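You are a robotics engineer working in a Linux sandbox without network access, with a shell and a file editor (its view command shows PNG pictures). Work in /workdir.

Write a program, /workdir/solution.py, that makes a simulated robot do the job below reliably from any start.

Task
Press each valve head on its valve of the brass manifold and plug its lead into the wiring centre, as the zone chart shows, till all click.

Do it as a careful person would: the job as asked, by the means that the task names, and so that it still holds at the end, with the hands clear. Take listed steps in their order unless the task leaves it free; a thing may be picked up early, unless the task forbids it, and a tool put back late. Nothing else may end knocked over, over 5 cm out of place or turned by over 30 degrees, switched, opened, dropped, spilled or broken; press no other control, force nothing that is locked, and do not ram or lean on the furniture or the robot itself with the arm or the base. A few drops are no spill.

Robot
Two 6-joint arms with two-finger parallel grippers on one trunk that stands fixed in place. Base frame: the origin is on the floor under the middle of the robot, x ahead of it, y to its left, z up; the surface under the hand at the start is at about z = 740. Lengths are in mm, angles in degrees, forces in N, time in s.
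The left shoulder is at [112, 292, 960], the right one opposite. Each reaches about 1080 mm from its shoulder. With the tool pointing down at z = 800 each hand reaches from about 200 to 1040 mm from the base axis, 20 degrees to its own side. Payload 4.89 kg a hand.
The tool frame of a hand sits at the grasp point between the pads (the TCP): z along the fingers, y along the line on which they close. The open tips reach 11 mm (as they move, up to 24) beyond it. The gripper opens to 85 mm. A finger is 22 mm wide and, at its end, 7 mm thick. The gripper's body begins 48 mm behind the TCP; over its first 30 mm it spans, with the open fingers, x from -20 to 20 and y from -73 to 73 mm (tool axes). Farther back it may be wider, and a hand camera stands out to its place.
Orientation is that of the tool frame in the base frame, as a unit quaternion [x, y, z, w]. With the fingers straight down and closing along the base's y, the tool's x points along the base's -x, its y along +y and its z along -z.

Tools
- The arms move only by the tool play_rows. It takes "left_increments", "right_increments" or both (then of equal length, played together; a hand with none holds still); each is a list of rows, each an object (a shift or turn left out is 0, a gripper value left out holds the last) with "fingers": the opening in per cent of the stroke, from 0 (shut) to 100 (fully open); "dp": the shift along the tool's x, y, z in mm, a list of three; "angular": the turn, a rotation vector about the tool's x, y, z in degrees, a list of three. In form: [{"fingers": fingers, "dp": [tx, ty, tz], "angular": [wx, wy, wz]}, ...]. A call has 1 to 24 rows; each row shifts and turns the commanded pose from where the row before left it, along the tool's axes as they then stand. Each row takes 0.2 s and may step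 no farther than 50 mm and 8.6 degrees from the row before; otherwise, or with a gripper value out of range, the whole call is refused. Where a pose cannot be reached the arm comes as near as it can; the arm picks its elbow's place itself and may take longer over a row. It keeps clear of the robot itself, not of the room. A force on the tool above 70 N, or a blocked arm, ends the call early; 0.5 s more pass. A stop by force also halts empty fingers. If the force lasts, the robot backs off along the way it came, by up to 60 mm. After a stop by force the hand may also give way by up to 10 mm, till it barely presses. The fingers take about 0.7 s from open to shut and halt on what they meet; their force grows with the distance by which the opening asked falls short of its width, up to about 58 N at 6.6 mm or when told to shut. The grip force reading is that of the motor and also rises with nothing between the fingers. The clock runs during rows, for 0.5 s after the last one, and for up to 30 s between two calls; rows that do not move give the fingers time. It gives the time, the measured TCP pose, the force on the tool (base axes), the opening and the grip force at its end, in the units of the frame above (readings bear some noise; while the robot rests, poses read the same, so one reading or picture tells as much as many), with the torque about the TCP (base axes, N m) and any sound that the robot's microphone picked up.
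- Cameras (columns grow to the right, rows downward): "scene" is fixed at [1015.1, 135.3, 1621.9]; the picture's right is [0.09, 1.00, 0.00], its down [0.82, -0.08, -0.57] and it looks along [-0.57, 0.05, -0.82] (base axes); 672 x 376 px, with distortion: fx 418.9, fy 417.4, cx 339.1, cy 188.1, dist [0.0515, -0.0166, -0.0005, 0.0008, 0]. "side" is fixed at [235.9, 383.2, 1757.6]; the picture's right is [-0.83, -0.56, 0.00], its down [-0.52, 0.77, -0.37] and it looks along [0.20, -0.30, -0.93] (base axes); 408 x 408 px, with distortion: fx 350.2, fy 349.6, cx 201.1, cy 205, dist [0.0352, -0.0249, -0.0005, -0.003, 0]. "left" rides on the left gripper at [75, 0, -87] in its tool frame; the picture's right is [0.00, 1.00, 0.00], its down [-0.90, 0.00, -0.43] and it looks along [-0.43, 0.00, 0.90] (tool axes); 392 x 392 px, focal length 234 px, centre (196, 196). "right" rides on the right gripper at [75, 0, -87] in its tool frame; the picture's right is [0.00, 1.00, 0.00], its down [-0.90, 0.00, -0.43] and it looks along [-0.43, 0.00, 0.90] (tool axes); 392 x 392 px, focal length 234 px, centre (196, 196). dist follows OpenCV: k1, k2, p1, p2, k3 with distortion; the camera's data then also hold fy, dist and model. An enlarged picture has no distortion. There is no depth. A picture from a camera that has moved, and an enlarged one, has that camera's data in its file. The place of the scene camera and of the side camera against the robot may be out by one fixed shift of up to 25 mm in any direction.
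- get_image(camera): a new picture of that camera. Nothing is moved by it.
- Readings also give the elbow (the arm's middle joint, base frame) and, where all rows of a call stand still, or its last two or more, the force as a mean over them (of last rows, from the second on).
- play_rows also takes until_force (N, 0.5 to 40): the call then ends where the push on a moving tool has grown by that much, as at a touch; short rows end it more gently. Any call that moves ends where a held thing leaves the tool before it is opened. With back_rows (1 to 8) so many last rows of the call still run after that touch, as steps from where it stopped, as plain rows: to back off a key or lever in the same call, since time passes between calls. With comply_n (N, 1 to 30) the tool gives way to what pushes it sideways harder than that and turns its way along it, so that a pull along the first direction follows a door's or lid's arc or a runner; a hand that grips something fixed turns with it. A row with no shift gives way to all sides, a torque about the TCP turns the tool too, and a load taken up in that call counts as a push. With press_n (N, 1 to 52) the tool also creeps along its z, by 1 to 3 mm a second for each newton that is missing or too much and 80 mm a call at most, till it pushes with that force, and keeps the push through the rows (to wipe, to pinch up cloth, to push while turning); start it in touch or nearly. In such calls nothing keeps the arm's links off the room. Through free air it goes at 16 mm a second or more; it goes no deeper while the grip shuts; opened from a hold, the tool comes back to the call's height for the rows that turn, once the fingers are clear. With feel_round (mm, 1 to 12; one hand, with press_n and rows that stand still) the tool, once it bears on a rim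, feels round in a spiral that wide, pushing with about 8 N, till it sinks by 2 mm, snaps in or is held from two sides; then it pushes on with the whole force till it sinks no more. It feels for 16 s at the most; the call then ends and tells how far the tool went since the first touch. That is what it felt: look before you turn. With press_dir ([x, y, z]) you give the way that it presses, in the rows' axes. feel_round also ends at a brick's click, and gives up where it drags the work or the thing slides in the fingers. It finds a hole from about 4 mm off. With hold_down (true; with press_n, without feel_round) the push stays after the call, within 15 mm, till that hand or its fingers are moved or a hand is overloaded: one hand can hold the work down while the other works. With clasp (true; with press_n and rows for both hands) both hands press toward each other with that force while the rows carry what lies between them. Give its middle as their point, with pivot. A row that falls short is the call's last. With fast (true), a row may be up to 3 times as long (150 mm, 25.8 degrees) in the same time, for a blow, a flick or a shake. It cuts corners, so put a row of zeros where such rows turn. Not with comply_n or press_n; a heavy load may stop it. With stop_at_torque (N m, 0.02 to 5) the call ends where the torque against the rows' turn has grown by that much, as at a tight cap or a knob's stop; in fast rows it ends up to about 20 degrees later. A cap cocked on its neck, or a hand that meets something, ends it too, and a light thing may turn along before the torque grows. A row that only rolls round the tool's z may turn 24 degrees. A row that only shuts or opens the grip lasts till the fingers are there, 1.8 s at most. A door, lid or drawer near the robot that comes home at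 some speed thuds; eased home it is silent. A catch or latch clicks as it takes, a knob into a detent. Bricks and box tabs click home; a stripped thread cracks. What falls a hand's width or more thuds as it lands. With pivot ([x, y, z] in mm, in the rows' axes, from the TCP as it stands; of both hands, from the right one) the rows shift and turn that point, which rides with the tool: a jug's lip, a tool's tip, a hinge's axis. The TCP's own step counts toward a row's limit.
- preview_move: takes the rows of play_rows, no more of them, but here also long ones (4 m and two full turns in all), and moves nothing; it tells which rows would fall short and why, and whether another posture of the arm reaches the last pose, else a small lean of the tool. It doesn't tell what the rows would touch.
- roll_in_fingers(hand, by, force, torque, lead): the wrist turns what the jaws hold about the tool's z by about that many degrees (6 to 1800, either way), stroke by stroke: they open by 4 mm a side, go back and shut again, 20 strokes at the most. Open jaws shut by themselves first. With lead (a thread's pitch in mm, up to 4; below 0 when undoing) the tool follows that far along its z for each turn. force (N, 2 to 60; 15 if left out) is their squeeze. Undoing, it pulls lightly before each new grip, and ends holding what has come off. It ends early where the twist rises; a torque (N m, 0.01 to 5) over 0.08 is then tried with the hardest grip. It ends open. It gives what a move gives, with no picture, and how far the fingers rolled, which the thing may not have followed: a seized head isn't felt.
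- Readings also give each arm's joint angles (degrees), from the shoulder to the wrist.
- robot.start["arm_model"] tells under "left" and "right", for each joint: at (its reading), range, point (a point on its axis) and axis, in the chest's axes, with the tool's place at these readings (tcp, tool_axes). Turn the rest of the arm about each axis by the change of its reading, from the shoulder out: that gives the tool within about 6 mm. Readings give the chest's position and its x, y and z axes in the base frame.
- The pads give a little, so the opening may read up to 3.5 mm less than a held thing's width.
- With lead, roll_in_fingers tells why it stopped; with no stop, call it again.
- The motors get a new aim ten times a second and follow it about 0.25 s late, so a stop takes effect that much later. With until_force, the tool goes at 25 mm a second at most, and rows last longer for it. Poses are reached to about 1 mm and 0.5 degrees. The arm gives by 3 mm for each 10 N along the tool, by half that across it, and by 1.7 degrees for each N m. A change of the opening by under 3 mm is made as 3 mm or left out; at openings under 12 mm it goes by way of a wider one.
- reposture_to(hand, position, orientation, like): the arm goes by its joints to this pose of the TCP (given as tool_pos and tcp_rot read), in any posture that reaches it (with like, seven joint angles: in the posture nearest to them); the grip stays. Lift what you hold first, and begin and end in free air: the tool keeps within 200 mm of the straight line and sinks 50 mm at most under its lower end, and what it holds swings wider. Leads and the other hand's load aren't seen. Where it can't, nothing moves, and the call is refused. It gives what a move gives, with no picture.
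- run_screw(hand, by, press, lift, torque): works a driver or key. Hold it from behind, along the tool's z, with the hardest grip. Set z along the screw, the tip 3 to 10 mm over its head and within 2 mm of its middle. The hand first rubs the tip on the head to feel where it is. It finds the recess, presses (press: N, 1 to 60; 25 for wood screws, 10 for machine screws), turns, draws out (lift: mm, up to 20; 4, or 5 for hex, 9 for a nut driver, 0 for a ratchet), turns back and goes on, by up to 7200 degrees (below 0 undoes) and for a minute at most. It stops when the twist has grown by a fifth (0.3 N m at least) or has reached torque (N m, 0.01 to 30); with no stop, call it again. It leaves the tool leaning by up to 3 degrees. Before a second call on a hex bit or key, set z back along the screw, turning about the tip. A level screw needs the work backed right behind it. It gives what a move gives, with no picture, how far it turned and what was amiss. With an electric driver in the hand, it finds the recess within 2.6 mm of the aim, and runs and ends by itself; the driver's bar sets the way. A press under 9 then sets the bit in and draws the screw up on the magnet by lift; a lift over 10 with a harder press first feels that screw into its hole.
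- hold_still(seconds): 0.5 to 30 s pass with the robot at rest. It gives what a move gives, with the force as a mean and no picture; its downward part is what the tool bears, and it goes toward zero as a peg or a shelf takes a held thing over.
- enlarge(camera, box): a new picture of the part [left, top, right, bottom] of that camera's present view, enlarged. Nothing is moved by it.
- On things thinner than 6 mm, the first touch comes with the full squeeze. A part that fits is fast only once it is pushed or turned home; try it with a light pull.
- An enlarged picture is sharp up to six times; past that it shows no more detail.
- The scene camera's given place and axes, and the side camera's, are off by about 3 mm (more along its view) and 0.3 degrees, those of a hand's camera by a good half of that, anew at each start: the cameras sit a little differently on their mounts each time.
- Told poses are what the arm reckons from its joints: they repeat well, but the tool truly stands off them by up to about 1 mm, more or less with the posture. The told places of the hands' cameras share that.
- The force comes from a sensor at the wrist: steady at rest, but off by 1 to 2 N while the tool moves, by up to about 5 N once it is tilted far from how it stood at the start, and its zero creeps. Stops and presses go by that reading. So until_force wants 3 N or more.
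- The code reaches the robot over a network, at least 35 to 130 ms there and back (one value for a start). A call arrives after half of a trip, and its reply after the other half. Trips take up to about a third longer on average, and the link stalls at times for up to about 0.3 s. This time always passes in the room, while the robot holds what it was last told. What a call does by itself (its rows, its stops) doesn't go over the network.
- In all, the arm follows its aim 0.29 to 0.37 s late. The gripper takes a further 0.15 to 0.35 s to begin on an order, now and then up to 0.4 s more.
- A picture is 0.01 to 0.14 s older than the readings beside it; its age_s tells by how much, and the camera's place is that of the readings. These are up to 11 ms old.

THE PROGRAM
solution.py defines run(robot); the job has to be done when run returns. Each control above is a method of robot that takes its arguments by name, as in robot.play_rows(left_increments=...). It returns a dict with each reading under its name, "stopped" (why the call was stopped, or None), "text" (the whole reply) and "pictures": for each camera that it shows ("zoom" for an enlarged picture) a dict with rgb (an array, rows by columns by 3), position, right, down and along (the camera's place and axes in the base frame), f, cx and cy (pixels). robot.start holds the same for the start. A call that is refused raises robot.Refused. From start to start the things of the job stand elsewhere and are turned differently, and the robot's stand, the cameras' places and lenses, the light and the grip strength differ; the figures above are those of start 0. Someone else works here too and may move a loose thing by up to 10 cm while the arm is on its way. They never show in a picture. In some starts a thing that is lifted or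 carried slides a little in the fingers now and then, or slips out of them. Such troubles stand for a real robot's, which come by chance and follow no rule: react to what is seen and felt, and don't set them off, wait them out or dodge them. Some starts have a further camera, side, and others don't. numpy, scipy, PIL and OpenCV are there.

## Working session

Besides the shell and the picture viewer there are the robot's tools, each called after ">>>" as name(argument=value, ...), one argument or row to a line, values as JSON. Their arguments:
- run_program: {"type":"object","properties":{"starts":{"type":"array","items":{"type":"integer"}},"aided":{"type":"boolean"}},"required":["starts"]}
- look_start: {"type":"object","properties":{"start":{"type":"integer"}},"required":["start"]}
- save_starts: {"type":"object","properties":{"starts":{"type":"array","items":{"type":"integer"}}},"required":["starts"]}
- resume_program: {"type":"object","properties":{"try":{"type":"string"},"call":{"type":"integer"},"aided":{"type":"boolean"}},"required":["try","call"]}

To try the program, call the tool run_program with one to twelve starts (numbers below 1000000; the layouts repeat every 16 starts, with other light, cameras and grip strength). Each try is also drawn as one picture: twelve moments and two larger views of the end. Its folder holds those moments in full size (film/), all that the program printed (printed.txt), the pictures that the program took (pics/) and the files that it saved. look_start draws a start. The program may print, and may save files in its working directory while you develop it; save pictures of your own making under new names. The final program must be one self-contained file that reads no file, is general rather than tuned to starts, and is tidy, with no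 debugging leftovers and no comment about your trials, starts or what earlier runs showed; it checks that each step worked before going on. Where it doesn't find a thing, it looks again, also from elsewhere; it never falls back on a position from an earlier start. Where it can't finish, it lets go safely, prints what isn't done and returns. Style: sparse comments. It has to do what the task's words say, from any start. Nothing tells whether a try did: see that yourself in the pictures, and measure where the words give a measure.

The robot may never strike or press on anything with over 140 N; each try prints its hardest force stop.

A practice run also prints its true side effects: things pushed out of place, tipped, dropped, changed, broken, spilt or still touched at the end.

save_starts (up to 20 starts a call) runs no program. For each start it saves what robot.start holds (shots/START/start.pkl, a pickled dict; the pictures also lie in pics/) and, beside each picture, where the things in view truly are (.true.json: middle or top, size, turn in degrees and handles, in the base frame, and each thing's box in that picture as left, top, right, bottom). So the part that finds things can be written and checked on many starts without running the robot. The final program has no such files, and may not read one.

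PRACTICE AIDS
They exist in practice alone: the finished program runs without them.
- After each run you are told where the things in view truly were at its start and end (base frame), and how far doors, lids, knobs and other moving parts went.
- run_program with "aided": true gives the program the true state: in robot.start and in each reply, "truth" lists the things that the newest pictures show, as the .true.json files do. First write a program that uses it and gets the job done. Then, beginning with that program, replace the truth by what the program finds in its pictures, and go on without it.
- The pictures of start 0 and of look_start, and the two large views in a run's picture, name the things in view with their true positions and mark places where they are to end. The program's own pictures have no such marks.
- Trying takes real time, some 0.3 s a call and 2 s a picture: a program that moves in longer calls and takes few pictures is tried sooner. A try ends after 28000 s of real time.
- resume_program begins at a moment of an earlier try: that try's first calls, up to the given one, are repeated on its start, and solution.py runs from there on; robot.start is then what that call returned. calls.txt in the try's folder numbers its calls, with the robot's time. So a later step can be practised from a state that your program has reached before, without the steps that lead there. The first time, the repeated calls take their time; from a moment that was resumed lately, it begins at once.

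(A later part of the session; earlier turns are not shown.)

```bash
cd /workdir && cat src/e_plan.py
```

```text
# ---------------------------------------------------------------- planning

Plan = namedtuple('Plan', 'cost arm thing grasp opening width purpose goal')
DETOURS = {'head': {'fit': 0, 'stand': 70, 'lay': 170, 'tow': 300}, 'plug': {'fit': 0, 'lay': 60, 'tow': 90}}
# The mast, both shoulders and the parked arm's upper link, as x, y toward the parked arm, radius and top.
BODY = (0, 0, 45, 1800), (60, -420, 75, 1030), (60, 420, 75, 1030), (175, 347, 70, 1030), (150, 300, 85, 1430)
ROBOT = {side: [obstacle(np.array([x, sign * y, 0]) + drum(radius, 0, top), rounding=1.0) for x, y, radius, top in BODY]
         for side, sign in (('left', -1), ('right', 1))}


def gripper_spheres(opening):
    """The gripper and its wrist as spheres (x, y, z, radius) in the tool frame."""
    tip, half = finger_reach(opening), opening / 2
    finger = [(x, half + y, tip - z, 0) for x in (-11, 0, 11) for y, z in ((0, 0), (7, 0), (13, 4), (13, 18), (13, 34))]
    finger += [(x, half + y, tip - z, 5) for x in (-17, 0, 17) for y, z in ((4, 47), (17, 47), (31, 48), (31, 70))]
    body = [(0, 0, -68, 26), (82, 0, -100, 27), (55, 0, -105, 24), (-42, 0, -103, 30)]
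    body += [(0, 0, z, 46) for z in (-110, -150, -190)] + [(0, 0, -242, 62)]
    return np.array(finger + [(x, -y, z, r) for x, y, z, r in finger] + body, float)


def head_grasps(head):
    """Grasps as (TCP, axes, width, what they allow, cost)."""
    axis = head.axis
    top = Z if abs(axis[2]) < 0.8 else X
    for spin in range(0, 360, 15):
        out = turn(axis, spin) @ frame(axis, top)[:, 0]
        yield head.p + axis * 19, frame(-axis, out), 2 * HEAD_RADIUS, ('fit', 'stand'), 0
        for side in (1, -1):
            R = frame(-out, side * cross(axis, out))
            for aside in (0, -10, 10):
                yield head.p + out * 5 + R[:, 0] * aside, R, HEAD_LENGTH, ('lay',), 15 + abs(aside)
            for pitch, offset in itertools.product((30, 40, 50, 60, 70, 90, 110, 135), (9, 14, 3)):
                z = -turn(cross(axis, out), pitch) @ axis
                grip = head.p + axis * (offset if pitch <= 90 else 9 - offset)
                cost = abs(pitch - 52) / 4 + abs(offset - 9) / 2 if pitch <= 70 else abs(offset - 9) / 2
                yield (grip - z * 11, frame(z, side * cross(cross(axis, out), z)), 2 * HEAD_RADIUS,
                       ('stand', 'lay') if pitch <= 70 else ('lay',), cost)


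def plug_grasps(plug):
    for out in (plug.R[:, 0], plug.R[:, 1], -plug.R[:, 0], -plug.R[:, 1]):
        for lean, side, depth in itertools.product((12, 20, 30, 42, 0, -15, -30, -45), (1, -1), (5.5, 2.5)):
            z = turn(cross(plug.axis, out), lean) @ -out
            sine, cosine = abs(np.sin(np.radians(lean))), np.cos(np.radians(lean))
            beyond = (depth - 11 * sine) / cosine
            p = plug.p - plug.axis * (1.5 if lean > 0 else 0) - z * (finger_reach(PLUG_WIDTH) - beyond)
            yield (p, frame(z, side * cross(cross(plug.axis, out), z)), PLUG_WIDTH,
                   ('fit', 'lay') if lean > 0 else ('lay',), abs(lean - 12) / 3 + (5.5 - depth) + 8 * (side > 0))


def scattered(places, costs, count=8):
    """The indices of some cheap places that lie apart from each other."""
    for _ in range(count):
        best = np.argmin(costs)
        yield best
        costs = np.where(np.linalg.norm(places - places[best], axis=1) < 45, np.inf, costs)


class Planner:
    """Chooses grasps and places for one thing that keep the hand clear of all else on the bench."""

    def __init__(self, bench, thing, others, leads, tried):
        self.bench, self.thing = bench, thing
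        self.seated = bench.holds(thing)
        self.partner = next((other for other in others if other.colour == thing.colour), None)
        self.tethered = self.partner is not None and bench.holds(self.partner)
        self.hanging = not thing.match and thing.p[0] < bench.edge + 15 and self.partner is not None
        self.tried = [plan for plan in tried if plan.thing.name == thing.name]
        self.obstacles = bench.obstacles + sum((other.obstacles() for other in others), [])
        own = leads[thing.colour]
        self.spot_costs = self.rate_spots(np.vstack([own[np.linalg.norm(own - thing.p, axis=1) > 70], np.zeros(3),
                                                     *(leads[colour] for colour in COLOURS if colour != thing.colour)]))

    def rate_spots(self, leads):
        """How ill each spot on the bench suits the thing as a place from which to go on to its home."""
        spots, home = self.bench.spots, self.bench.home(self.thing.kind, self.thing.colour)[0]
        return (45 * ramp(cKDTree(leads).query(spots)[0], 32, 18)
                + 80 * ramp(clearance(spots[:, None], 0, self.obstacles), 80, 30) ** 2
                + np.linalg.norm((spots - self.thing.p)[:, :2], axis=1) / 12
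                + np.linalg.norm((spots - home)[:, :2], axis=1) / 25
                + 70 * ramp(-np.sign(home[1]) * spots[:, 1], 100, 260)
                + 40 * ramp(spots[:, 0] - self.bench.edge, 130, 50))

    def hand_costs(self, poses, opening, least=1.5):
        """How near the gripper comes to things in each pose, as a cost; infinite where it would touch."""
        spheres = gripper_spheres(opening)
        places, turns = (np.array(part) for part in zip(*poses))
        points = places[:, None] + spheres[:, :3] @ turns.transpose(0, 2, 1)
        gap = clearance(points, spheres[:, 3], self.obstacles)
        free = (gap > least) & ((points[..., 2] - spheres[:, 3]).min(axis=1) > TABLE + 1.5)
        return np.where(free, 30 * ramp(gap, 9, 1.5) ** 2 + 4 * ramp(gap, 30, 9), np.inf)

    def arm_cost(self, arm, p, R):
        """How awkward a pose is for an arm, there and at the height that it travels at."""
        cost = 0.0
        for place in (p, at_height(p, max(p[2], TRAVEL_HEIGHT))):
            solved = arm.chain.joints(place, R)
            if solved is None or arm.chain.slack(solved[0]) < 3:
                return np.inf
            elbow, *wrist = solved[1]
            links = np.array([*wrist, (2 * wrist[0] + elbow) / 3, (wrist[0] + 2 * elbow) / 3])
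            hand = place + np.array([[0, 0, -60], [0, 0, -150], [0, 0, -242], [70, 0, -100]]) @ R.T
            gap = min(clearance(links[None], 65, self.obstacles)[0], links[:, 2].min() - 80 - TABLE,
                      clearance(np.vstack([links[:3], hand])[None], 70, ROBOT[arm.side])[0])
            if gap < 0:
                return np.inf
            cost = max(cost, 20 * ramp(arm.chain.slack(solved[0]), 22, 3) + 15 * ramp(gap, 30, 0))
        return cost

    def viewpoints(self, arm, attempt):
        """Three ways to look at the thing from close by that the arm can take, or None."""
        def cost(back, up, aside, yaw):
            pose = looking_at(self.thing.p, back, up, aside, yaw)
            return self.hand_costs([pose], STROKE)[0] + self.arm_cost(arm, *pose)

        wanted = (-45, -105, 15)[attempt % 3]
        options = [[(125, 255, 0, yaw), (0, 255, 0, yaw + 45), (125, 255, 0, yaw + 90)] for yaw in range(-165, 180, 30)]
        costs = [sum(cost(*viewpoint) for viewpoint in option) + abs(option[0][3] - wanted) / 6 for option in options]
        return options[np.argmin(costs)] if np.isfinite(min(costs)) else None

    def snagging(self, leads, p, R, width, opening):
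        """The cost of the leads that lie where the fingers go."""
        x, y, z = np.abs((leads - p) @ R + [0, 0, 20]).T
        in_way = (x < 13) & (y > width / 2 - 6) & (y < opening / 2 + 14) & (z < finger_reach(width) + 20)
        failures = sum(np.linalg.norm(p - plan.grasp[0]) < 12 and angle_between(R, plan.grasp[1]) < 14 for plan in self.tried)
        return 85 * ramp((in_way & (y < opening / 2 + 3)).sum(), 0, 30) + 15 * ramp(in_way.sum(), 0, 40) + 25 * failures

    def approach_costs(self, poses, width, opening):
        return np.max([self.hand_costs([(p - R[:, 2] * back, R) for p, R in poses], span)
                       for back, span in ((0, width), (0, opening), (HOVER / 2, opening), (HOVER, opening))], axis=0)

    def grasps(self, leads):
        """The grasps for which there is room, cheapest first."""
        thing, found = self.thing, []
        options = [grasp for grasp in (head_grasps if thing.kind == 'head' else plug_grasps)(thing) if grasp[1][2, 2] < -0.45]
        leads = np.vstack([*leads.values(), thing.stub() if thing.kind == 'head' else np.zeros(3)])
        for width, (gap, extra) in itertools.product({grasp[2] for grasp in options}, ((9, 0), (4.5, 6))):
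            batch, opening = [grasp for grasp in options if grasp[2] == width], width + 2 * gap
            for (p, R, _, purposes, cost), crowding in zip(batch, self.approach_costs([grasp[:2] for grasp in batch], width, opening)):
                if np.isfinite(crowding):
                    cost += crowding + extra + self.snagging(leads, p, R, width, opening) + 40 * abs(R[2, 1])
                    found.append((cost, (p, R), opening, width, purposes))
        return sorted(found, key=lambda grasp: grasp[0])

    def tows(self, arm, leads):
        """Plans to pinch the thing's lead and pull it out into the open."""
        thing, opening = self.thing, 18.0
        own = leads.get(thing.colour, np.zeros((0, 3)))
        own = own[np.unique(own // 4, axis=0, return_index=True)[1]]
        if len(own) < 10:
            return
        foreign = np.vstack([np.zeros(3), *(points for colour, points in leads.items() if colour != thing.colour)])
        start = thing.placed(np.array([HEAD_RADIUS, 0, STUB_LEVEL]) if thing.kind == 'head' else -Z * PLUG_LENGTH / 2)
        slacks = along_lead(own, start)
        for k in np.unique(own // 10, axis=0, return_index=True)[1]:
            stretch, slack = own[np.linalg.norm(own - own[k], axis=1) < 12], slacks[k]
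            middle = stretch.mean(axis=0)
            tether = np.linalg.norm(middle - self.partner.p) if self.partner else LEAD_LENGTH / 2
            if not 25 < slack < 400 or len(stretch) < 5 or tether < 100 * self.tethered:
                continue
            _, extents, (tangent, *_) = np.linalg.svd(stretch - middle, full_matrices=False)
            p = at_height(middle, max(middle[2] - 4, TABLE + 2) + finger_reach(0))
            for R in (frame(-Z, tangent), frame(-Z, -tangent)) if abs(tangent[2]) < 0.6 else ():
                cost = (slack / 4 + (middle[2] - TABLE) / 2 + 40 * extents[1] / extents[0] + self.arm_cost(arm, p, R)
                        + self.approach_costs([(p, R)], 0, opening)[0] + self.snagging(foreign, p, R, 0, opening))
                if np.isfinite(cost):
                    further, end = self.tow_end(arm, R, *((0, tether - 20) if self.hanging else (slack, LEAD_LENGTH - slack)))
                    if np.isfinite(further):
                        yield Plan(cost + further, arm, thing, (p, R), opening, LEAD_WIDTH, 'tow', (end, R))

    def tow_end(self, arm, R, slack, leash):
        """The cost of the best place to pull a lead to so that its thing trails to an open spot, and that place."""
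        spots = self.bench.spots
        ways = spots - at_height(self.thing.p, TABLE - 1)
        ends = spots + unit(ways) * [slack, slack, 0] + Z * 45
        costs = (self.spot_costs / 3 + 35 * (np.linalg.norm(ways, axis=1) < 70)
                 + 50 * ramp(clearance(ends[:, None] - Z * 45, 0, self.obstacles), 80, 30)
                 + np.where(ends[:, 0] < self.bench.edge + 20, np.inf, 0))
        if self.partner:
            costs += np.maximum(np.linalg.norm(ends - self.partner.p, axis=1) - leash, 0) / 2
        for k in scattered(ends, costs):
            crowding = self.hand_costs([(ends[k], R)], 18)[0]
            if np.isfinite(crowding + self.arm_cost(arm, ends[k], R)):
                return costs[k] + crowding, ends[k]
        return np.inf, None

    def hoist(self, p, R):
        """The pose to which a lead, pinched at p, is raised to bring up what hangs over the bench's edge."""
        ahead = at_height(p - self.partner.p, 0)
        return at_height(self.partner.p + unit(ahead) * min(120, np.linalg.norm(ahead)), TABLE + 320), R

    def homes(self):
        """The poses in which the thing can be fitted, with their costs."""
        p, R = self.bench.home(self.thing.kind, self.thing.colour)
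        if self.seated:
            return [((p, frame(R[:, 2], self.thing.R[:, 0])), 0)]
        if self.thing.kind == 'plug':
            return [((p, R @ turn(Z, roll)), 0) for roll in (0, 90, 180, 270)]
        return [((p, R @ turn(Z, spin)), abs(spin) / 3) for spin in (0, 15, -15, 25, -30)]

    def places(self, hold, upright):
        """Poses on a bare part of the bench, with their costs."""
        thing, axis = self.thing, hold[1][:, 2]
        up = axis if upright else unit(axis * axis[2] - Z)
        level = frame(up, Y if abs(up[1]) < 0.7 else X).T @ hold[1]
        height = HEAD_LENGTH / 2 if upright else HEAD_RADIUS if thing.kind == 'head' else PLUG_WIDTH / 2
        turns = [turn(Z, yaw) @ level for yaw in range(0, 360, 20)]
        swings = [abs(bearing(R[:, 2])) if thing.kind == 'plug' else angle_between(R, thing.R) for R in turns]
        if thing.kind == 'head' and not upright:
            # The hand that stands a head up leans in over its cap, and has most room for that along the bench.
            swings = [swing + 600 * ramp(abs(abs(bearing(R[:, 2])) - 105), 20, 60) for swing, R in zip(swings, turns)]
        return [((self.bench.spots[k] + Z * height, R), self.spot_costs[k] + swing / 6)
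                for k in scattered(self.bench.spots, self.spot_costs) for R, swing in zip(turns, swings)]

    def best_goal(self, arm, grasp, width, purpose):
        hold = within(grasp, (self.thing.p, self.thing.R))
        goals = self.homes() if purpose == 'fit' else self.places(hold, purpose == 'stand')
        poses = [holding(hold, goal) for goal, _ in goals]
        costs = np.array([cost for _, cost in goals]) + np.max(
            [self.hand_costs([(p - R[:, 2] * back, R) for p, R in poses], width + RELEASE, least=0.5)
             for back in (0, HOVER)], axis=0)
        roll = arm.chain.joints(*grasp)[0][5]
        best = (np.inf, None)
        for k in np.argsort(costs)[:40]:
            if costs[k] < best[0]:
                cost = costs[k] + self.arm_cost(arm, *poses[k])
                if cost < best[0]:
                    cost += 40 * ramp(abs(arm.chain.joints(*poses[k])[0][5] - roll), 140, 300)
                    best = min(best, (cost, goals[k][0]), key=lambda option: option[0])
        return best

    def plans(self, arms, leads):
        """Ways to fit the thing, or else to bring it into a pose from which it can be fitted; the best first."""
        grasps, plans = self.grasps(leads) if self.thing.match else [], []
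        detours = sorted((detour + 35 * sum(plan.purpose == purpose for plan in self.tried), purpose)
                         for purpose, detour in DETOURS[self.thing.kind].items() if purpose == 'fit' or not self.seated)
        for (detour, purpose), arm in itertools.product(detours, arms):
            if any(plan.cost < detour for plan in plans):
                break
            if purpose == 'tow':
                plans += [plan._replace(cost=detour + plan.cost) for plan in self.tows(arm, leads)]
            usable = ((cost + self.arm_cost(arm, *grasp), grasp, opening, width)
                      for cost, grasp, opening, width, purposes in grasps if purpose in purposes)
            usable = sorted(itertools.islice((option for option in usable if np.isfinite(option[0])), 40),
                            key=lambda option: option[0])
            for cost, grasp, opening, width in usable[:24 if purpose == 'fit' else 6]:
                further, goal = self.best_goal(arm, grasp, width, purpose)
                if goal is not None:
                    plans.append(Plan(detour + cost + further, arm, self.thing, grasp, opening, width, purpose, goal))
        return sorted(plans, key=lambda plan: plan.cost)

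    def feasible(self, plan):
        """Whether the robot agrees that the arm gets to the grasp, on to the goal and away again."""
        arm, (p0, R0) = plan.arm, plan.grasp
        hold = within(plan.grasp, (self.thing.p, self.thing.R))
        p1, R1 = plan.goal if plan.purpose == 'tow' else holding(hold, plan.goal)
        height, clear = max(p0[2], p1[2]) + 60, p1 - R1[:, 2] * HOVER
        goals = [plan.grasp, (at_height(p0, height), R0), (at_height(p1, height), R1), (p1, R1), (clear, R1),
                 (at_height(clear, max(clear[2], TRAVEL_HEIGHT)), R1)]
        try:
            return arm.can_pass(arm.overhead(p0 - R0[:, 2] * HOVER, R0) + goals)
        except Setback:
            return False

    def way(self, arm, hold, width, goal, wanted):
        """A clear way for the held thing to a tool pose: up, across as near the wanted height as can be, and down."""
        (p0, R0), (p1, R1) = arm.aim, goal
        radius = 36 if self.thing.kind == 'head' else 26
        for height in sorted((40, 65, 90, 120, 150, 190, 240, 330), key=lambda height: abs(height - wanted)):
            z = max(TABLE + 30 + height, p0[2], p1[2])
            ends = (at_height(p0, z), R0), (at_height(p1, z), R1)
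            poses = arm.chain.route(*ends, step=12)
            if poses and (z <= TRAVEL_HEIGHT or arm.can_pass([*ends, goal])):
                held = np.array([p + R @ hold[0] for p, R in poses])
                gaps = clearance(held[:, None], radius, self.obstacles)
                if gaps.min() > min(8, gaps[-1] - 1) and self.hand_costs(poses, width, least=8).max() < np.inf:
                    return [*ends, goal]
        raise Setback(f'there is no clear way for the {self.thing.name}')
```

```bash
cd /workdir && cat src/c_fixtures.py src/d_things.py
```

```text
# ---------------------------------------------------------------- manifold, wiring centre and chart

VALVES = np.outer((1.5 - np.arange(4)) * VALVE_PITCH, Y) + Z * (VALVE_TOP - TABLE)
SOCKETS = np.outer((1.5 - np.arange(4)) * SOCKET_PITCH, Y) + Z * (SOCKET_HEIGHT - TABLE)
BOX_DEPTH, BOX_HALF = 75.0, 120.0
CHART_HALF = np.array([150.0, 210.0])
CHART_TILT, CHART_MIDDLE = turn(Y, -60), TABLE + 139


def valve_shape(step, offsets=(np.zeros(3),)):
    disc = lathe('white', (VALVE_RADIUS - 2, 0), (0, 0), step) + lathe('white', (VALVE_RADIUS, -2), (VALVE_RADIUS - 2, 0), step)
    rim = lathe('not white', (VALVE_RADIUS + 10, -8), (VALVE_RADIUS + 3, -8), step, 0.7)
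    return Shape(step, *(moved(disc + rim, offset) for offset in offsets))


def box_shape(step):
    top = BOX_TOP - TABLE
    return Shape(step, block('white', (0, -BOX_HALF, BOARD_TOP - TABLE), (BOX_DEPTH, BOX_HALF, top), step),
                 band('not white', BOX_DEPTH / 2 + 14, BOX_HALF + 6, 20, top / 2, step, 1.0, BOX_DEPTH / 2))


def chart_shape(step):
    face = level_grid((step / 2, step / 2), *CHART_HALF, step, 0.0)
    return Shape(step, patches('white', face, Z, step ** 2), band('not white', *CHART_HALF, 2 * step, 0.0, step, 2.0))


def chart_corners(p, R):
    return p + box_corners((*-CHART_HALF, 0), (*CHART_HALF, 0)) @ R.T


def find_fixed(name, views, make, steps, middle, tilt=np.eye(3), claimed=()):
    """Searches the bench about middle for a large thing that roughly faces the robot; gives its place and axes."""
    evidence = Evidence(views, make(steps[0]), claimed=claimed)
    places = level_grid(middle, 280, 480, steps[0] * 1.2, middle[2]).reshape(-1, 3)
    best = []
    for yaw in range(-24, 25, 8):
        R = turn(Z, yaw) @ tilt
        scores = evidence.rate(places, np.broadcast_to(R, (len(places), 3, 3)))
        best.append(evidence.climb(places[np.argmax(scores)], R, [X, Y], [Z / 100], steps[0] / 2, 1))
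    p, R, _ = max(best, key=lambda fit: fit[2])
    evidence = Evidence(views, make(steps[1]), claimed=claimed)
    p, R, _ = evidence.climb(p, R, [X, Y], [Z / 100], 2, 0.2)
    if evidence.match(p, R) < 0.35:
        raise Setback(f'the {name} is not to be seen')
    return p, R


def flatten(view, corner, across, down, size, scale):
    """A flat patch of the scene, seen square on: its brightness, and where that can be trusted."""
    columns, rows = np.meshgrid(*(np.arange(0.5, extent * scale) / scale for extent in size))
    points = corner + columns[..., None] * across + rows[..., None] * down
    return view.sample(view.shades['value'], points), points


def ink(value, reach):
    """How much darker than the paper about it each pixel is, from 0 to 1."""
    paper = cv2.morphologyEx(cv2.GaussianBlur(value, (0, 0), 1), cv2.MORPH_CLOSE, np.ones((reach, reach), np.uint8))
    return np.clip(1 - value / np.maximum(paper, 0.05), 0, 1)


def marks(dark, least_height):
    """The boxes (left, top, right, bottom) of the letters in a strip, from left to right."""
    mask = (dark > 0.5 * np.percentile(dark, 99)).astype(np.uint8)
    boxes = [(x, y, x + w, y + h) for x, y, w, h, _ in cv2.connectedComponentsWithStats(mask)[2][1:]
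             if h >= least_height and x > 0 and x + w < mask.shape[1]]
    return np.array(sorted(boxes)).reshape(-1, 4)


def cut_out(dark, boxes):
    """The writing in some boxes, brought to one size for comparing."""
    if not len(boxes):
        raise Setback('a piece of writing is not to be seen')
    (left, top), (right, bottom) = boxes[:, :2].min(axis=0), boxes[:, 2:].max(axis=0)
    word = cv2.resize(dark[top:bottom, left:right], (96, 32), interpolation=cv2.INTER_AREA)
    word = cv2.GaussianBlur(word, (0, 0), 1.5)
    return unit((word - word.mean()).ravel())


def pair_up(first, second):
    """For each piece of writing in first, the index of the one in second that reads the same."""
    likeness = np.array(first) @ np.array(second).T
    orders = sorted(itertools.permutations(range(4)), key=lambda order: -likeness[range(4), order].sum())
    best, next_best = (likeness[range(4), order].sum() for order in orders[:2])
    if best < 2.0 or best - next_best < 0.25:
        raise Setback('the writing is not clear')
    return orders[0]


def read_chart(view, p, R):
    """The room word and the zone digit that the chart gives for each colour."""
    value, points = flatten(view, p + R @ [*CHART_HALF, 0], -R[:, 1], -R[:, 0], 2 * CHART_HALF[::-1], 2)
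    dark, rows = ink(value, 25), {}
    for colour in COLOURS:
        dot = cv2.blur(view.sample(view.shades[colour], points)[:, :200], (41, 41))
        if dot.max() < 0.6:
            raise Setback('the chart is not to be seen')
        row = int(np.nonzero(dot > 0.8 * dot.max())[0].mean())
        strip = dark[max(row - 42, 0):row + 42]
        letters = marks(strip, 18)
        if len(letters) < 3:
            raise Setback('the chart is not to be seen')
        words = np.split(letters, np.nonzero(letters[1:, 0] - letters[:-1, 2] > 24)[0] + 1)
        room = min(words, key=lambda word: abs(word[0, 0] + word[-1, 2] - strip.shape[1]))
        rows[colour] = cut_out(strip, room), cut_out(strip, letters[-1:])
    return rows


def read_label(view, valve, R):
    value, points = flatten(view, valve + R @ [-16, 31, -21], -R[:, 1], -Z, (62, 28), 4)
    paper = view.sample(view.shades['white'], points) * ramp(value, 0.55 * value.max(), 0.65 * value.max()) > 0.5
    paper = cv2.morphologyEx(paper.astype(np.uint8), cv2.MORPH_CLOSE, np.ones((21, 21), np.uint8))
    lead = view.sample(sum(view.shades[colour] for colour in COLOURS), points)
    dark = ink(value, 25) * cv2.erode(paper, np.ones((5, 5), np.uint8)) * (1 - np.minimum(lead, 1) * (value > 0.3))
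    return cut_out(dark, marks(dark, 22))


def read_digit(view, socket, R):
    dark = ink(flatten(view, socket + R @ [0, 16, 34], -R[:, 1], -Z, (32, 26), 4)[0], 25)
    return cut_out(dark, marks(dark, 40))


def sight_socket(view, socket, R, slack):
    """The middle of the round hole near socket, or None."""
    value, points = flatten(view, socket + R @ [0, slack + 8, slack + 8], -R[:, 1], -Z, (2 * slack + 16,) * 2, 5)
    dark = ink(value, 51)
    hole = (np.hypot(*np.mgrid[-27:28, -27:28]) < 17).astype(np.float32)
    _, likeness, _, (column, row) = cv2.minMaxLoc(cv2.matchTemplate(dark, hole, cv2.TM_CCOEFF_NORMED))
    patch = np.s_[row:row + 55, column:column + 55]
    if likeness < 0.65 or dark[patch].max() < 0.3:
        return None
    weights = ramp(dark[patch] / dark[patch].max(), 0.3, 0.6)
    middle = np.tensordot(weights, points[patch], 2) / weights.sum()
    return view.on_level(view.project(middle), SOCKET_HEIGHT)


def fit_row(spots, layout):
    """The place and axes of a fixture from the sighted spots, by index, of a row on it."""
    if len(spots) < 3:
        raise Setback('too little of a row is to be seen')
    seen, known = np.array(list(spots.values())), layout[list(spots)]
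    R = turn(Z, bearing(((seen - seen.mean(axis=0)) * (known - known.mean(axis=0))[:, 1:2]).sum(axis=0)) - 90)
    p = at_height((seen - known @ R.T).mean(axis=0), TABLE)
    if np.abs(seen - p - known @ R.T).max() > 2.5:
        raise Setback('the row does not fit')
    return p, R


def find_edge(view, near):
    """The x at which the bench's front edge runs."""
    grid = level_grid((near[0], view.place[1]), 130, 200, 2.0, TABLE)
    wooden = view.sample(view.shades['wood'], grid).mean(axis=1)
    steps = np.cumsum(0.4 - wooden)
    return grid[np.argmax(steps), 0, 0]


def persist(step):
    """Repeats a step from other viewpoints till it works."""
    for offset in VIEWPOINTS:
        try:
            return step(*offset)
        except Setback as setback:
            reason = setback
    raise reason


class Bench:
    """The fixed things on the bench, and the valve and the socket that belong to each colour."""

    def __init__(self, link):
        self.link = link
        self.manifold, self.box, self.chart, self.edge = persist(self.find_fixtures)
        self.tune(link.left, self.manifold[0])
        self.manifold = persist(self.measure_manifold)
        self.tune(link.right, self.box[0])
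        self.box = persist(self.measure_box)
        self.valves, self.sockets = persist(self.read_assignment)
        self.lay_out()

    def find_fixtures(self, back, aside, up):
        views = self.link.scan([np.array([500.0, y, TABLE]) for y in (300, 80, -80, -300)], 2 * back, 480 + up, aside)
        ahead = self.link.scan([np.array([400.0, y, TABLE]) for y in (100, -100)], back, 430 + up, aside, lean=45)
        for arm in self.link.arms:
            arm.white = white_point([view for view in views + ahead if view.arm is arm])
        chart = find_fixed('chart', ahead, chart_shape, (24, 10), (850, 0, CHART_MIDDLE), CHART_TILT)
        claimed, middle = [('white', chart_corners(*chart))], (650, 0, TABLE)
        manifold = find_fixed('manifold', views, lambda step: valve_shape(step, VALVES), (8, 3), middle, claimed=claimed)
        box = find_fixed('wiring centre', views, box_shape, (16, 5), middle, claimed=claimed)
        front = np.array([manifold[0][0] - 330, 0, TABLE])
        return manifold, box, chart, find_edge(self.link.scan([front + Y * 150], -40, 400 + up, aside, lean=-20)[0], front)

    def tune(self, arm, fixture):
        self.link.use(arm)
        middle = fixture - X * 170
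        views = [arm.peer(middle, back, up, yaw=yaw)
                 for back, up, yaw in ((100, 270, 85), (190, 330, 0), (60, 200, 0), (-20, 290, 0), (100, 270, -85))]
        arm.camera_fix = calibrate(views, middle)

    def measure_manifold(self, back, aside, up):
        arm, (p, R), spots = self.link.use(self.link.left), self.manifold, {}
        for pair in ((0, 1), (2, 3)):
            middle = p + R @ VALVES[list(pair)].mean(axis=0)
            view = arm.peer(middle, 20 + back / 2, 200 + up, aside / 2, span=150)
            evidence = Evidence([view], valve_shape(1.5), near=middle)
            for k in pair:
                spot = evidence.climb(p + R @ VALVES[k], R, [X, Y], [], 2, 0.1)[0]
                if evidence.match(spot, R) > 0.55:
                    spots[k] = spot
        return fit_row(spots, VALVES)

    def measure_box(self, back, aside, up):
        arm, (p, R), spots = self.link.use(self.link.right), self.box, {}
        for pair in ((0, 1), (2, 3)):
            view = arm.peer(p + R @ SOCKETS[list(pair)].mean(axis=0), 170 + back, 170 + up, aside, lean=15, span=130)
            sighted = {k: sight_socket(view, p + R @ SOCKETS[k], R, 8) for k in pair}
            spots.update({k: spot for k, spot in sighted.items() if spot is not None})
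        return fit_row(spots, SOCKETS)

    def read_assignment(self, back, aside, up):
        arm, (p, R), digits = self.link.use(self.link.right), self.box, []
        sockets = p + SOCKETS @ R.T
        for pair in (sockets[:2], sockets[2:]):
            view = arm.peer(pair.mean(axis=0) + Z * 20, 190 + back, 130 + up, aside, lean=25, span=130)
            digits += [read_digit(view, socket, R) for socket in pair]

        arm, (p, R), labels = self.link.use(self.link.left), self.manifold, []
        valves = p + VALVES @ R.T
        for pair in (valves[:2], valves[2:]):
            view = arm.peer(pair.mean(axis=0) - Z * 35, 200 + back, 130 + up, aside, lean=25, span=150)
            labels += [read_label(view, valve, R) for valve in pair]

        p, R = self.chart
        view = arm.peer(p, 430 + back, 290 + up, aside, yaw=bearing(-R[:, 2]), lean=50, span=480)
        p, R, _ = Evidence([view], chart_shape(6), near=p).climb(p, R, [X, Y], [Z / 100], 4, 0.3)
        rooms, zones = zip(*read_chart(view, p, R).values())
        return (dict(zip(COLOURS, valves[list(pair_up(rooms, labels))])),
                dict(zip(COLOURS, sockets[list(pair_up(zones, digits))])))

    def lay_out(self):
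        """Works out what the fixed things hide in pictures, what room they take and what room they leave."""
        def part(pose, low, high):
            return pose[0] + box_corners(low, high) @ pose[1].T

        top = BOARD_TOP - TABLE
        bar = part(self.manifold, (-19, -152, top), (19, 152, 84))
        valves = part(self.manifold, (-20, -113, top), (20, 113, VALVE_TOP - TABLE))
        case = part(self.box, (0, -BOX_HALF, top), (BOX_DEPTH, BOX_HALF, BOX_TOP - TABLE))
        self.claims = [('yellow', bar), ('white', bar), ('white', valves), ('white', case)]
        self.claims += [(colour, chart_corners(*self.chart)) for colour in (*COLOURS, 'white')]
        manifold = [bar, valves, part(self.manifold, (-66, -171, 0), (66, 171, top + 1)),
                    part(self.manifold, (-38, -122, 0), (0, 122, top + 8)), part(self.manifold, (0, -105, 0), (66, 105, 60))]
        self.obstacles = [obstacle(points, self.manifold[1][:, 0]) for points in manifold]
        self.obstacles += [obstacle(points, self.box[1][:, 0]) for points in (case, part(self.box, (-4, -146, 0), (80, 146, top + 1)))]
        for low in np.linspace(-CHART_HALF[0], CHART_HALF[0], 6)[:-1]:
            face = part(self.chart, (low - 25, -CHART_HALF[1] - 5, -60), (low + 60, CHART_HALF[1] + 5, 8))
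            self.obstacles.append(obstacle(face, self.chart[1][:, 2]))
        self.obstacles.append(obstacle(box_corners((-100, -520, 0), (min(190, self.edge), 520, TABLE + 57))))
        self.middle = np.array([self.edge + 190, (self.manifold[0][1] + self.box[0][1]) / 2, TABLE])
        spots = level_grid(self.middle, 140, 400, 10.0, TABLE).reshape(-1, 3)
        self.spots = spots[spots[:, 0] < min(self.manifold[0][0], self.box[0][0]) - 70]

    def span(self, colour):
        return np.linalg.norm(self.sockets[colour] - self.valves[colour])

    def holds(self, thing):
        return bool(np.linalg.norm(thing.p - self.home(thing.kind, thing.colour)[0]) < 12)

    def home(self, kind, colour):
        """The pose of a fitted plug, or of a fitted head; a lead with far to go leaves it more toward the sockets."""
        if kind == 'plug':
            inward = self.box[1][:, 0]
            return self.sockets[colour] - inward * PLUG_LENGTH / 2, frame(inward, Z)
        sideways = 0.7 * ramp(self.span(colour), 250, 420) * unit(self.box[0] - self.manifold[0])
        return at_height(self.valves[colour], VALVE_SEAT + HEAD_LENGTH / 2), frame(Z, sideways - self.manifold[1][:, 0])
# ---------------------------------------------------------------- heads, plugs and leads

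def stub_shape(step):
    """The sleeve and the first stretch of lead where they leave a head, along the head's x."""
    along_z = (lathe('white', (4, HEAD_RADIUS + 1), (4, HEAD_RADIUS + 9), step, 0.5)
               + lathe('own', (2.2, HEAD_RADIUS + 10), (2.2, HEAD_RADIUS + 17), step))
    R = turn(Y, 90)
    return Shape(step, [(label, points @ R.T + Z * STUB_LEVEL, normals @ R.T, areas)
                        for label, points, normals, areas in along_z])


def cup_shape(step):
    """A head that stands on its cap, of which hardly any colour shows."""
    low, high = -HEAD_LENGTH / 2, HEAD_LENGTH / 2
    return Shape(step, lathe('white', (0, low), (HEAD_RADIUS, low), step),
                 lathe('white', (HEAD_RADIUS, low), (HEAD_RADIUS, high - CAP_LENGTH), step),
                 lathe('not white', (HEAD_RADIUS + 6, high), (HEAD_RADIUS + 14, high), step, 0.6))


def drum(radius, low, high):
    return np.array([radius * heading(angle) + Z * z for angle in range(0, 360, 20) for z in (low, high)])


class Thing:
    """A head (z toward its cap, x toward its lead) or a plug (z toward its pin) where it was seen.

    With a match of 0 its place is only a guess.
    """

    def __init__(self, kind, colour, p, R, match=1.0):
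        self.kind, self.colour, self.p, self.R, self.match = kind, colour, p, R, match

    @property
    def name(self):
        return f'{self.colour} {self.kind}'

    @property
    def axis(self):
        return self.R[:, 2]

    def placed(self, points):
        return self.p + points @ self.R.T

    def hull(self, margin=0.0):
        if self.kind == 'head':
            return self.placed(drum(HEAD_RADIUS + margin, -HEAD_LENGTH / 2 - margin, HEAD_LENGTH / 2 + margin))
        half = np.array([PLUG_WIDTH, PLUG_WIDTH, PLUG_LENGTH]) / 2 + margin
        return self.placed(box_corners(-half, half))

    def stub(self):
        """The stiff start of a head's lead, which stands out farther when it does not rest on the bench."""
        end = HEAD_RADIUS + (22 if self.p[2] > VALVE_SEAT else 12)
        return self.placed(np.mgrid[HEAD_RADIUS:end:2, -4:5:4, -4:5:4].reshape(3, -1).T + Z * STUB_LEVEL)

    def obstacles(self):
        if not self.match:
            return []
        if self.kind == 'head':
            return [obstacle(self.hull(), self.axis, abs(self.axis[2])), obstacle(self.stub(), self.R[:, 0])]
        half = np.array([PLUG_WIDTH / 2, PLUG_WIDTH / 2, PLUG_LENGTH / 2 + PIN_LENGTH - 2])
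        return [obstacle(self.placed(box_corners(-half, half)), self.axis)]

    def claims(self, margin=2.0):
        if not self.match:
            return []
        if self.kind == 'plug':
            return [(self.colour, self.hull(margin))]
        cap = drum(HEAD_RADIUS + margin, HEAD_LENGTH / 2 - CAP_LENGTH - margin, HEAD_LENGTH / 2 + margin)
        return [(self.colour, self.placed(cap)), ('white', self.hull(margin))]


def colour_spots(views, colour, grid, size, claimed, count):
    """The places in a stack of level grids at which the views best agree on a patch of the colour."""
    total, weight = 0.0, 0.3
    flat = grid.reshape(-1, grid.shape[2], 3)
    for view in views:
        free = view.shades[colour] * view.clear * (1 - view.outline([part for c, part in claimed if c == colour]))
        blur = size * view.f / np.linalg.norm(view.place - grid.mean(axis=(0, 1, 2)))
        total = total + np.sqrt(view.sample(cv2.GaussianBlur(free.astype(np.float32), (0, 0), blur), flat))
        weight = weight + view.sample(view.clear, flat)
    score, points, spots = (total / np.maximum(weight, 2.3)).ravel(), grid.reshape(-1, 3), []
    while len(spots) < count and score.max() > 0.3:
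        spots.append(points[np.argmax(score)])
        score[np.linalg.norm((points - spots[-1]) * [1, 1, 0.5], axis=1) < 4 * size] = 0
    return spots


def resting_poses(kind, spot, level):
    """Ways in which a thing with its coloured part near spot can rest on a level surface."""
    lying = [frame(heading(yaw), Z) for yaw in range(0, 360, 15)]
    if kind == 'plug':
        poses, step = [(Z * PLUG_WIDTH / 2, R) for R in lying], 4.0
    else:
        poses, step = [(Z * HEAD_RADIUS - R[:, 2] * (HEAD_LENGTH - CAP_LENGTH) / 2, R) for R in lying], 6.0
        poses += [(Z * HEAD_LENGTH / 2, frame(up, X)) for up in (Z, -Z)]
    about = level_grid(spot, 2 * step, 2 * step, step * 0.99, level).reshape(-1, 1, 3)
    places = about + np.array([p for p, _ in poses])
    return places.reshape(-1, 3), np.tile([R for _, R in poses], (len(about), 1, 1))


def find_exit(views, head, near, claimed):
    """Turns a head's x to where its lead leaves it; gives the share of the views that show the lead there."""
    turns = head.R @ Rotation.from_rotvec(np.outer(range(0, 360, 5), Z), degrees=True).as_matrix()
    evidence = Evidence(views, stub_shape(1.5), head.colour, near, claimed + head.claims(1))
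    head.R = turns[np.argmax(evidence.rate(np.tile(head.p, (len(turns), 1)), turns))]
    start = head.placed(box_corners((HEAD_RADIUS + 11, -1, STUB_LEVEL - 1), (HEAD_RADIUS + 13, 1, STUB_LEVEL + 2)))
    return np.mean([view.sample(view.shades[head.colour], start[None]).max() for view in views])


def find_thing(views, kind, colour, middle, half, claimed, near=None):
    """Searches the bench about middle for a head or plug by its colour; None if it is not there."""
    size, lever = (7.0, 26.0) if kind == 'head' else (4.0, 16.0)
    grid = np.array([level_grid(middle, *half, 5.0, z) for z in TABLE + np.array([8, 22, 36, 50, 70, 90, 112, 135])])
    coarse, fine = (Evidence(views, shape, colour, near, claimed) for shape in SHAPES[kind])
    fits = []
    for spot in colour_spots(views, colour, grid, size, claimed, 4):
        for level in {TABLE, BOARD_TOP, max(BOARD_TOP, spot[2] - size * 2.5), max(TABLE, spot[2] - size * 6)}:
            places, turns = resting_poses(kind, spot, level)
            best = np.argmax(coarse.rate(places, turns))
            fits.append(coarse.climb(places[best], turns[best], [X, Y], [Z / lever], 2, 1))
    if not fits:
        return None
    p, R, _ = max(fits, key=lambda fit: fit[2])
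    p, R, resting = fine.climb(p, R, [X, Y], [Z / lever], 1, 0.1)
    spins = R.T[:2] / lever if kind == 'head' else R.T / lever
    p_free, R_free, free = fine.climb(*coarse.climb(p, R, np.eye(3), spins, 2, 1)[:2], np.eye(3), spins, 1, 0.1)
    apart = np.linalg.norm(p_free - p) > 2.5 or R[:, 2] @ R_free[:, 2] < 0.997 or angle_between(R, R_free) > 15
    if p[2] > TABLE + 30 or (apart and free > resting * (1.06 if near is None else 1.015)):
        p, R = p_free, R_free
    thing = Thing(kind, colour, p, R, min(fine.match(p, R), fine.match(p, R, ['own'])))
    if thing.match < 0.25:
        return None
    if kind == 'head':
        find_exit(views, thing, near, claimed)
    return thing


def find_upturned(views, kind, colour, middle, half, claimed, near=None):
    """Searches for a head that stands on its cap, by its white body and the colour of its lead."""
    coarse, fine = (Evidence(views, cup_shape(step), colour, near, claimed) for step in (7.0, 2.5))
    places, R = level_grid(middle, *half, 7.0, TABLE + HEAD_LENGTH / 2).reshape(-1, 3), frame(-Z, X)
    scores = coarse.rate(places, np.broadcast_to(R, (len(places), 3, 3)))
    for _ in range(3):
        p = fine.climb(places[np.argmax(scores)], R, [X, Y], [], 2, 0.1)[0]
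        head = Thing(kind, colour, p, R, fine.match(p, R))
        if head.match > 0.55 and find_exit(views, head, near, claimed) > 0.2:
            return head
        scores[np.linalg.norm(places - p, axis=1) < 35] = -np.inf
    return None


def leads_about(views, middle, half, claimed):
    """By colour, the places near middle at which the views agree on a lead."""
    grid = np.concatenate([level_grid(middle, half, half, 2.0, z) for z in np.arange(TABLE + 2, middle[2] + 70, 2.0)])
    hidden = [view.sample(np.maximum(1 - view.clear, view.outline([part for _, part in claimed])), grid, 1.0) > 0.5
              for view in views]
    found = {}
    for colour in COLOURS:
        own = [part for c, part in claimed if c == colour]
        shown = np.array([view.sample(view.shades[colour] * view.clear * (1 - view.outline(own)), grid) > 0.5 for view in views])
        found[colour] = grid[(shown | hidden).all(axis=0) & (shown.sum(axis=0) >= 2)]
    return found


def along_lead(points, start):
    """How far each point of a lead lies along it from start; gaps count the more, the wider they are."""
    tree = cKDTree(points)
    gaps = tree.sparse_distance_matrix(tree, 30).tocsr()
    gaps.data *= np.maximum(gaps.data / 8, 1)
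    distance, first = tree.query(start)
    return distance + dijkstra(gaps, indices=first)


def leads_from_above(views, middle, claimed):
    """By colour, the places on the bench that leads lie on or pass over."""
    grid, found = level_grid(middle, 200, 520, 3.0, TABLE + 3), {}
    steep = [np.linalg.norm((grid - view.place)[..., :2], axis=-1) < 270 for view in views]
    for colour in COLOURS:
        own = [part for c, part in claimed if c == colour]
        shown = [view.sample(view.shades[colour] * view.clear * (1 - view.outline(own)), grid) > 0.4 for view in views]
        found[colour] = grid[np.any(np.logical_and(shown, steep), axis=0)]
    return found


def cover(views, thing):
    """The share of a thing that other colours' leads hide from the steepest view."""
    view = min(views, key=lambda view: np.linalg.norm((view.place - thing.p)[:2]))
    inside = view.outline([thing.hull(-1)])
    return float((inside * sum(view.shades[c] for c in COLOURS if c != thing.colour)).sum() / max(inside.sum(), 1))
```

```bash
cd /workdir && cat dev/hook2.py | head -120; tail -60 runs/020_start42/log.txt; cat dev/show.py
```

```text
# ---- dev hooks
import pickle, traceback, time, inspect as _inspect
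np.set_printoptions(precision=1, suppress=True, linewidth=200)
LOG = open('log.txt', 'w')
TR = open('trace.txt', 'w')
def log(*a):
    print(*a, file=LOG, flush=True); print('#', *a, file=TR, flush=True)
ALL, TRUE, NCALL = [], {}, [0]
class Proxy:
    def __init__(s, r): s.r, s.start, s.Refused = r, r.start, r.Refused; s.note(r.start)
    def note(s, out):
        s.fresh = {}
        for t in out.get('truth') or []:
            if 'name' in t: TRUE[t['name']] = t; s.fresh[t['name']] = t
    def __getattr__(s, name):
        def call(**k):
            out = getattr(s.r, name)(**k); NCALL[0] += 1; s.note(out)
            if name == 'play_rows':
                side = 'left' if 'left_increments' in k else 'right'
                o = {a: b for a, b in k.items() if 'increments' not in a}
                print(NCALL[0], '%.0f' % out['t'], _inspect.stack(0)[4].function if len(_inspect.stack(0)) > 4 else '', side[0], len(k[side + '_increments']), o or '', np.array(out[side + '_tool_pos']), 'F', np.array(out[side + '_contact_force']),
                      'w', out[side + '_gripper_width'], out['stopped'] or '', out.get('heard') or '', file=TR, flush=True)
                if 'out of reach' in out['text']: log('   short @%d' % NCALL[0], [v for k, v in out.items() if 'out of reach' in k])
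                if out['stopped']: log('   stop @%d' % NCALL[0], out['stopped'].replace('the force on the tool changed by as much as was asked', 'touch').split(';')[0].replace('stopped in ', '')[:70], np.array(out[side + '_contact_force']))
                if out.get('heard'): log('   heard @%d' % NCALL[0], out['heard'], np.array(out[side + '_contact_force']))
            return out
        return call
_vi = View.__init__
def _init(s, picture, arm):
    _vi(s, picture, arm)
    s.n = len(ALL)
    ALL.append(dict(pic=picture, side=arm.side, pose=arm.pose, width=arm.width, fix=arm.camera_fix.copy(), white=arm.white.copy(), call=NCALL[0],
                    tag='/'.join(f.function for f in _inspect.stack(0)[2:7]), truth=dict(arm.link.robot.fresh)))
View.__init__ = _init
def spy(name, show=lambda a, r: r, owner=None, before=None):
    f = getattr(owner, name) if owner else globals()[name]
    def g(*a, **k):
        t = time.process_time()
        if before: log(name, '@%d v%d' % (NCALL[0], len(ALL)), before(a))
        try: r = f(*a, **k)
        except Setback as e:
            if owner is not Errand: log(name, '@%d v%d' % (NCALL[0], len(ALL)), 'SETBACK', e)
            raise
        text = show(a, r) if show else None
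        if text is not None: log(name, '@%d v%d' % (NCALL[0], len(ALL)), text, '(%.1fs)' % (time.process_time() - t) if time.process_time() - t > 2 else '')
        return r
    if owner: setattr(owner, name, g)
    else: globals()[name] = g
def true_of(t): return TRUE.get(f'{t.colour} valve head' if t.kind == 'head' else f'{t.colour} zone plug')
def tilt(R): return round(float(np.degrees(np.arccos(np.clip(R[2, 2], -1, 1)))))
def err(t, p=None):
    T = true_of(t)
    return '' if not T else 'err %s T%s/%s' % ((t.p if p is None else p) - T['centre'], T.get('tilt', 0), T.get('yaw'))
def tell(t): return 'None' if t is None else '%s %s tilt %d ax %.0f ex %.0f m %.2f %s' % (t.name, t.p, tilt(t.R), bearing(t.axis), bearing(t.R[:, 0]), t.match, err(t))
spy('__init__', lambda a, r: (a[0].manifold[0], a[0].box[0], a[0].chart[0], a[0].edge, round(bearing(a[0].manifold[1][:, 0]), 2), round(bearing(a[0].box[1][:, 0]), 2), round(bearing(-a[0].chart[1][:, 2]), 2)), Bench)
for n in ('find_fixtures', 'measure_manifold', 'measure_box', 'read_assignment'): spy(n, None, Bench)
spy('survey', lambda a, r: '; '.join('%s%s %s t%d' % (k[1][0], k[0][0], t.p.round().astype(int), tilt(t.R)) + ('' if not true_of(t) or np.linalg.norm(t.p - true_of(t)['centre']) < 5 else ' !' + str(true_of(t)['centre'])) + (' m%.2f' % t.match if t.match < 0.6 else '') for k, t in a[0].things.items() if k not in a[0].fitted), Job)
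spy('find', lambda a, r: tell(r), Job)
_in = Job.install
def _install(s, key):
    log('======== @%d v%d' % (NCALL[0], len(ALL)), *key)
    try: _in(s, key)
    except Setback as e:
        log('SETBACK @%d v%d' % (NCALL[0], len(ALL)), e); raise
Job.install = _install
spy('inspect', lambda a, r: 'fitted %d' % len(a[0].fitted), Job)
def _plan(a):
    P = a[0].plan; g = P.goal if P.purpose == 'tow' else holding(within(P.grasp, (P.thing.p, P.thing.R)), P.goal)
    return '%s %s %s cost %.0f open %.0f tilt %d->%d goal %s' % (P.grasp[0], P.arm.side, P.purpose, P.cost, P.opening, 180 - tilt(P.grasp[1]), 180 - tilt(g[1]), P.goal[0])
spy('feasible', lambda a, r: None if r else 'NO', Planner)
spy('escape', lambda a, r: 'done', Arm)
spy('run', None, Errand, _plan)
def _sh(a, r):
    e = a[0]; return 'd %s ang %.1f c %.2f w %.1f | nominal %s | seen %s' % (r[0], r[1], r[2], e.arm.width, err(e.thing, a[1]), err(e.thing, a[1] + r[0])[:22])
spy('sight_hold', _sh, Errand)
spy('grip', lambda a, r: 'w %.1f z %.1f' % (a[0].width, a[0].pose[0][2]) if a[1] == 0 and a[0].width < 14 else None, Arm)
spy('socket_crossed', lambda a, r: 'YES' if r else None, Errand)
spy('press', lambda a, r: '%s off %s F %s' % (r, a[0].arm.pose[0] - a[1], a[0].arm.force), Errand)
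spy('way', lambda a, r: 'z %.0f for %d' % (r[0][0][2], a[5]) if a[5] > 120 else None, Planner)
_run = run
def run(robot):
    try: _run(Proxy(robot))
    except Exception:
        log(traceback.format_exc()); print('EXC', traceback.format_exc()[-300:])
    log('calls', NCALL[0], 'views', len(ALL))
    for v in ALL:
        if 'persist' in v['tag'] or 'tune' in v['tag']: v['pic'] = dict(v['pic'], rgb=v['pic']['rgb'][:2, :2])
    pickle.dump(ALL, open('views.pkl', 'wb'))
__init__ @0 v0 [524.8, 150.7, 740.0, 499.3, -199.8, 740.0, 728.0, -25.7, 879.0, 189.60000000000036, 0.1, -0.0, 4.5]
survey @13 v4 gp [444  22 748] t90 m0.42; bp [186 -35 748] t0 ![174.0, -5.0, 513.0] m0.00 
======== @13 v4 plug blue
find @26 v10 None 
run @27 v10 [241.6  -1.6 767.3] right tow cost 147 open 18 tilt 0->0 goal [319.6 -84.6 785. ]
   stop @30 row 5 (right hand): touch [0.7 0.2 0.6]
grip @32 v10 w 2.0 z 764.2 
   stop @35 row 10 (right hand): touch [ 4.6  4.  -6. ]
survey @53 v14 gp [431  38 766] t90 ![445.0, 35.0, 748.0] m0.35; bp [291 -33 752] t83 
======== @53 v14 plug blue
find @62 v17 blue plug [291.6 -32.2 748. ] tilt 90 ax 56 ex 0 m 0.88 err [0.6 0.8 0. ] T90/-34.0 
run @63 v17 [285.8 -40.7 772.2] left fit cost 16 open 34 tilt 20->20 goal [ 485.3 -274.8  784.4]
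sight_hold @73 v19 d [-0.2 -0.  -0.2] ang 0.0 c 0.62 w 15.9 | nominal err [ 0.8  0.5 -0.4] T90/-90.0 | seen err [ 0.6  0.5 -0.6] T 
   heard @86 snap [-8.9  3.2 -0.8]
press @89 v19 True off [ 1.4  0.2 -0.2] F [-23.6   6.5   1. ] 
survey @106 v23 gp [435  42 761] t100 ![445.0, 35.0, 748.0] m0.28 
======== @106 v23 plug green
find @116 v26 green plug [444.7  35.7 747.2] tilt 96 ax -53 ex -3 m 0.76 err [-0.3  0.7 -0.8] T90/-144.0 
run @117 v26 [395.6  86.9 766.5] left tow cost 126 open 18 tilt 0->0 goal [312.3  70.5 785. ]
   stop @120 row 5 (left hand): touch [ 0.3 -0.4  1.9]
grip @122 v26 w 3.2 z 763.9 
survey @139 v30 gp [382  50 748] t90 
======== @139 v30 plug green
find @149 v33 green plug [381.9  50.9 748. ] tilt 90 ax -28 ex 0 m 0.82 err [-0.1  0.9  0. ] T90/-118.0 
run @150 v33 [372.8  55.8 772.2] left fit cost 15 open 34 tilt 20->20 goal [ 485.3 -224.8  784.4]
sight_hold @160 v35 d [-0.1  0.  -0.1] ang 0.7 c 0.59 w 15.9 | nominal err [ 0.1  1.2 -0.3] T90/-90.0 | seen err [ 0.   1.2 -0.4] T 
   heard @181 snap [-48.5   9.9   8.6]
press @181 v35 True off [ 1.2 -0.3  1.4] F [-48.5   9.9   8.6] 
inspect @200 v39 fitted 8 
calls 201 views 39
# usage: show.py run cols n1 n2 ... [p]   (raw + optional paint)
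exec(open('/workdir/dev/off.py').read())
a=sys.argv[1:]; pt='p' in a; a=[x for x in a if x!='p']
path=sorted(glob.glob(f'/workdir/runs/{a[0]}*/views.pkl'),key=len)[0]; cols=int(a[1]); ns=[int(x) for x in a[2:]]
V=load(path,ns); ims=[]
for n in ns:
    for im in ([raw(V[n]),paint(V[n])] if pt else [raw(V[n])]):
        cv2.putText(im,str(n),(3,14),0,.5,(255,0,255),1); ims.append(im)
while len(ims)%cols: ims.append(ims[0]*0)
cv2.imwrite('/workdir/tmp/a.png',np.vstack([np.hstack(ims[k:k+cols]) for k in range(0,len(ims),cols)]))
```

```bash
cd /workdir && python3 dev/show.py 020_start42 3 33 34 35 36 37 38 && sed -n '/^160 /,/^186 /p' runs/020_start42/trace.txt
```

```text
(no output)
```

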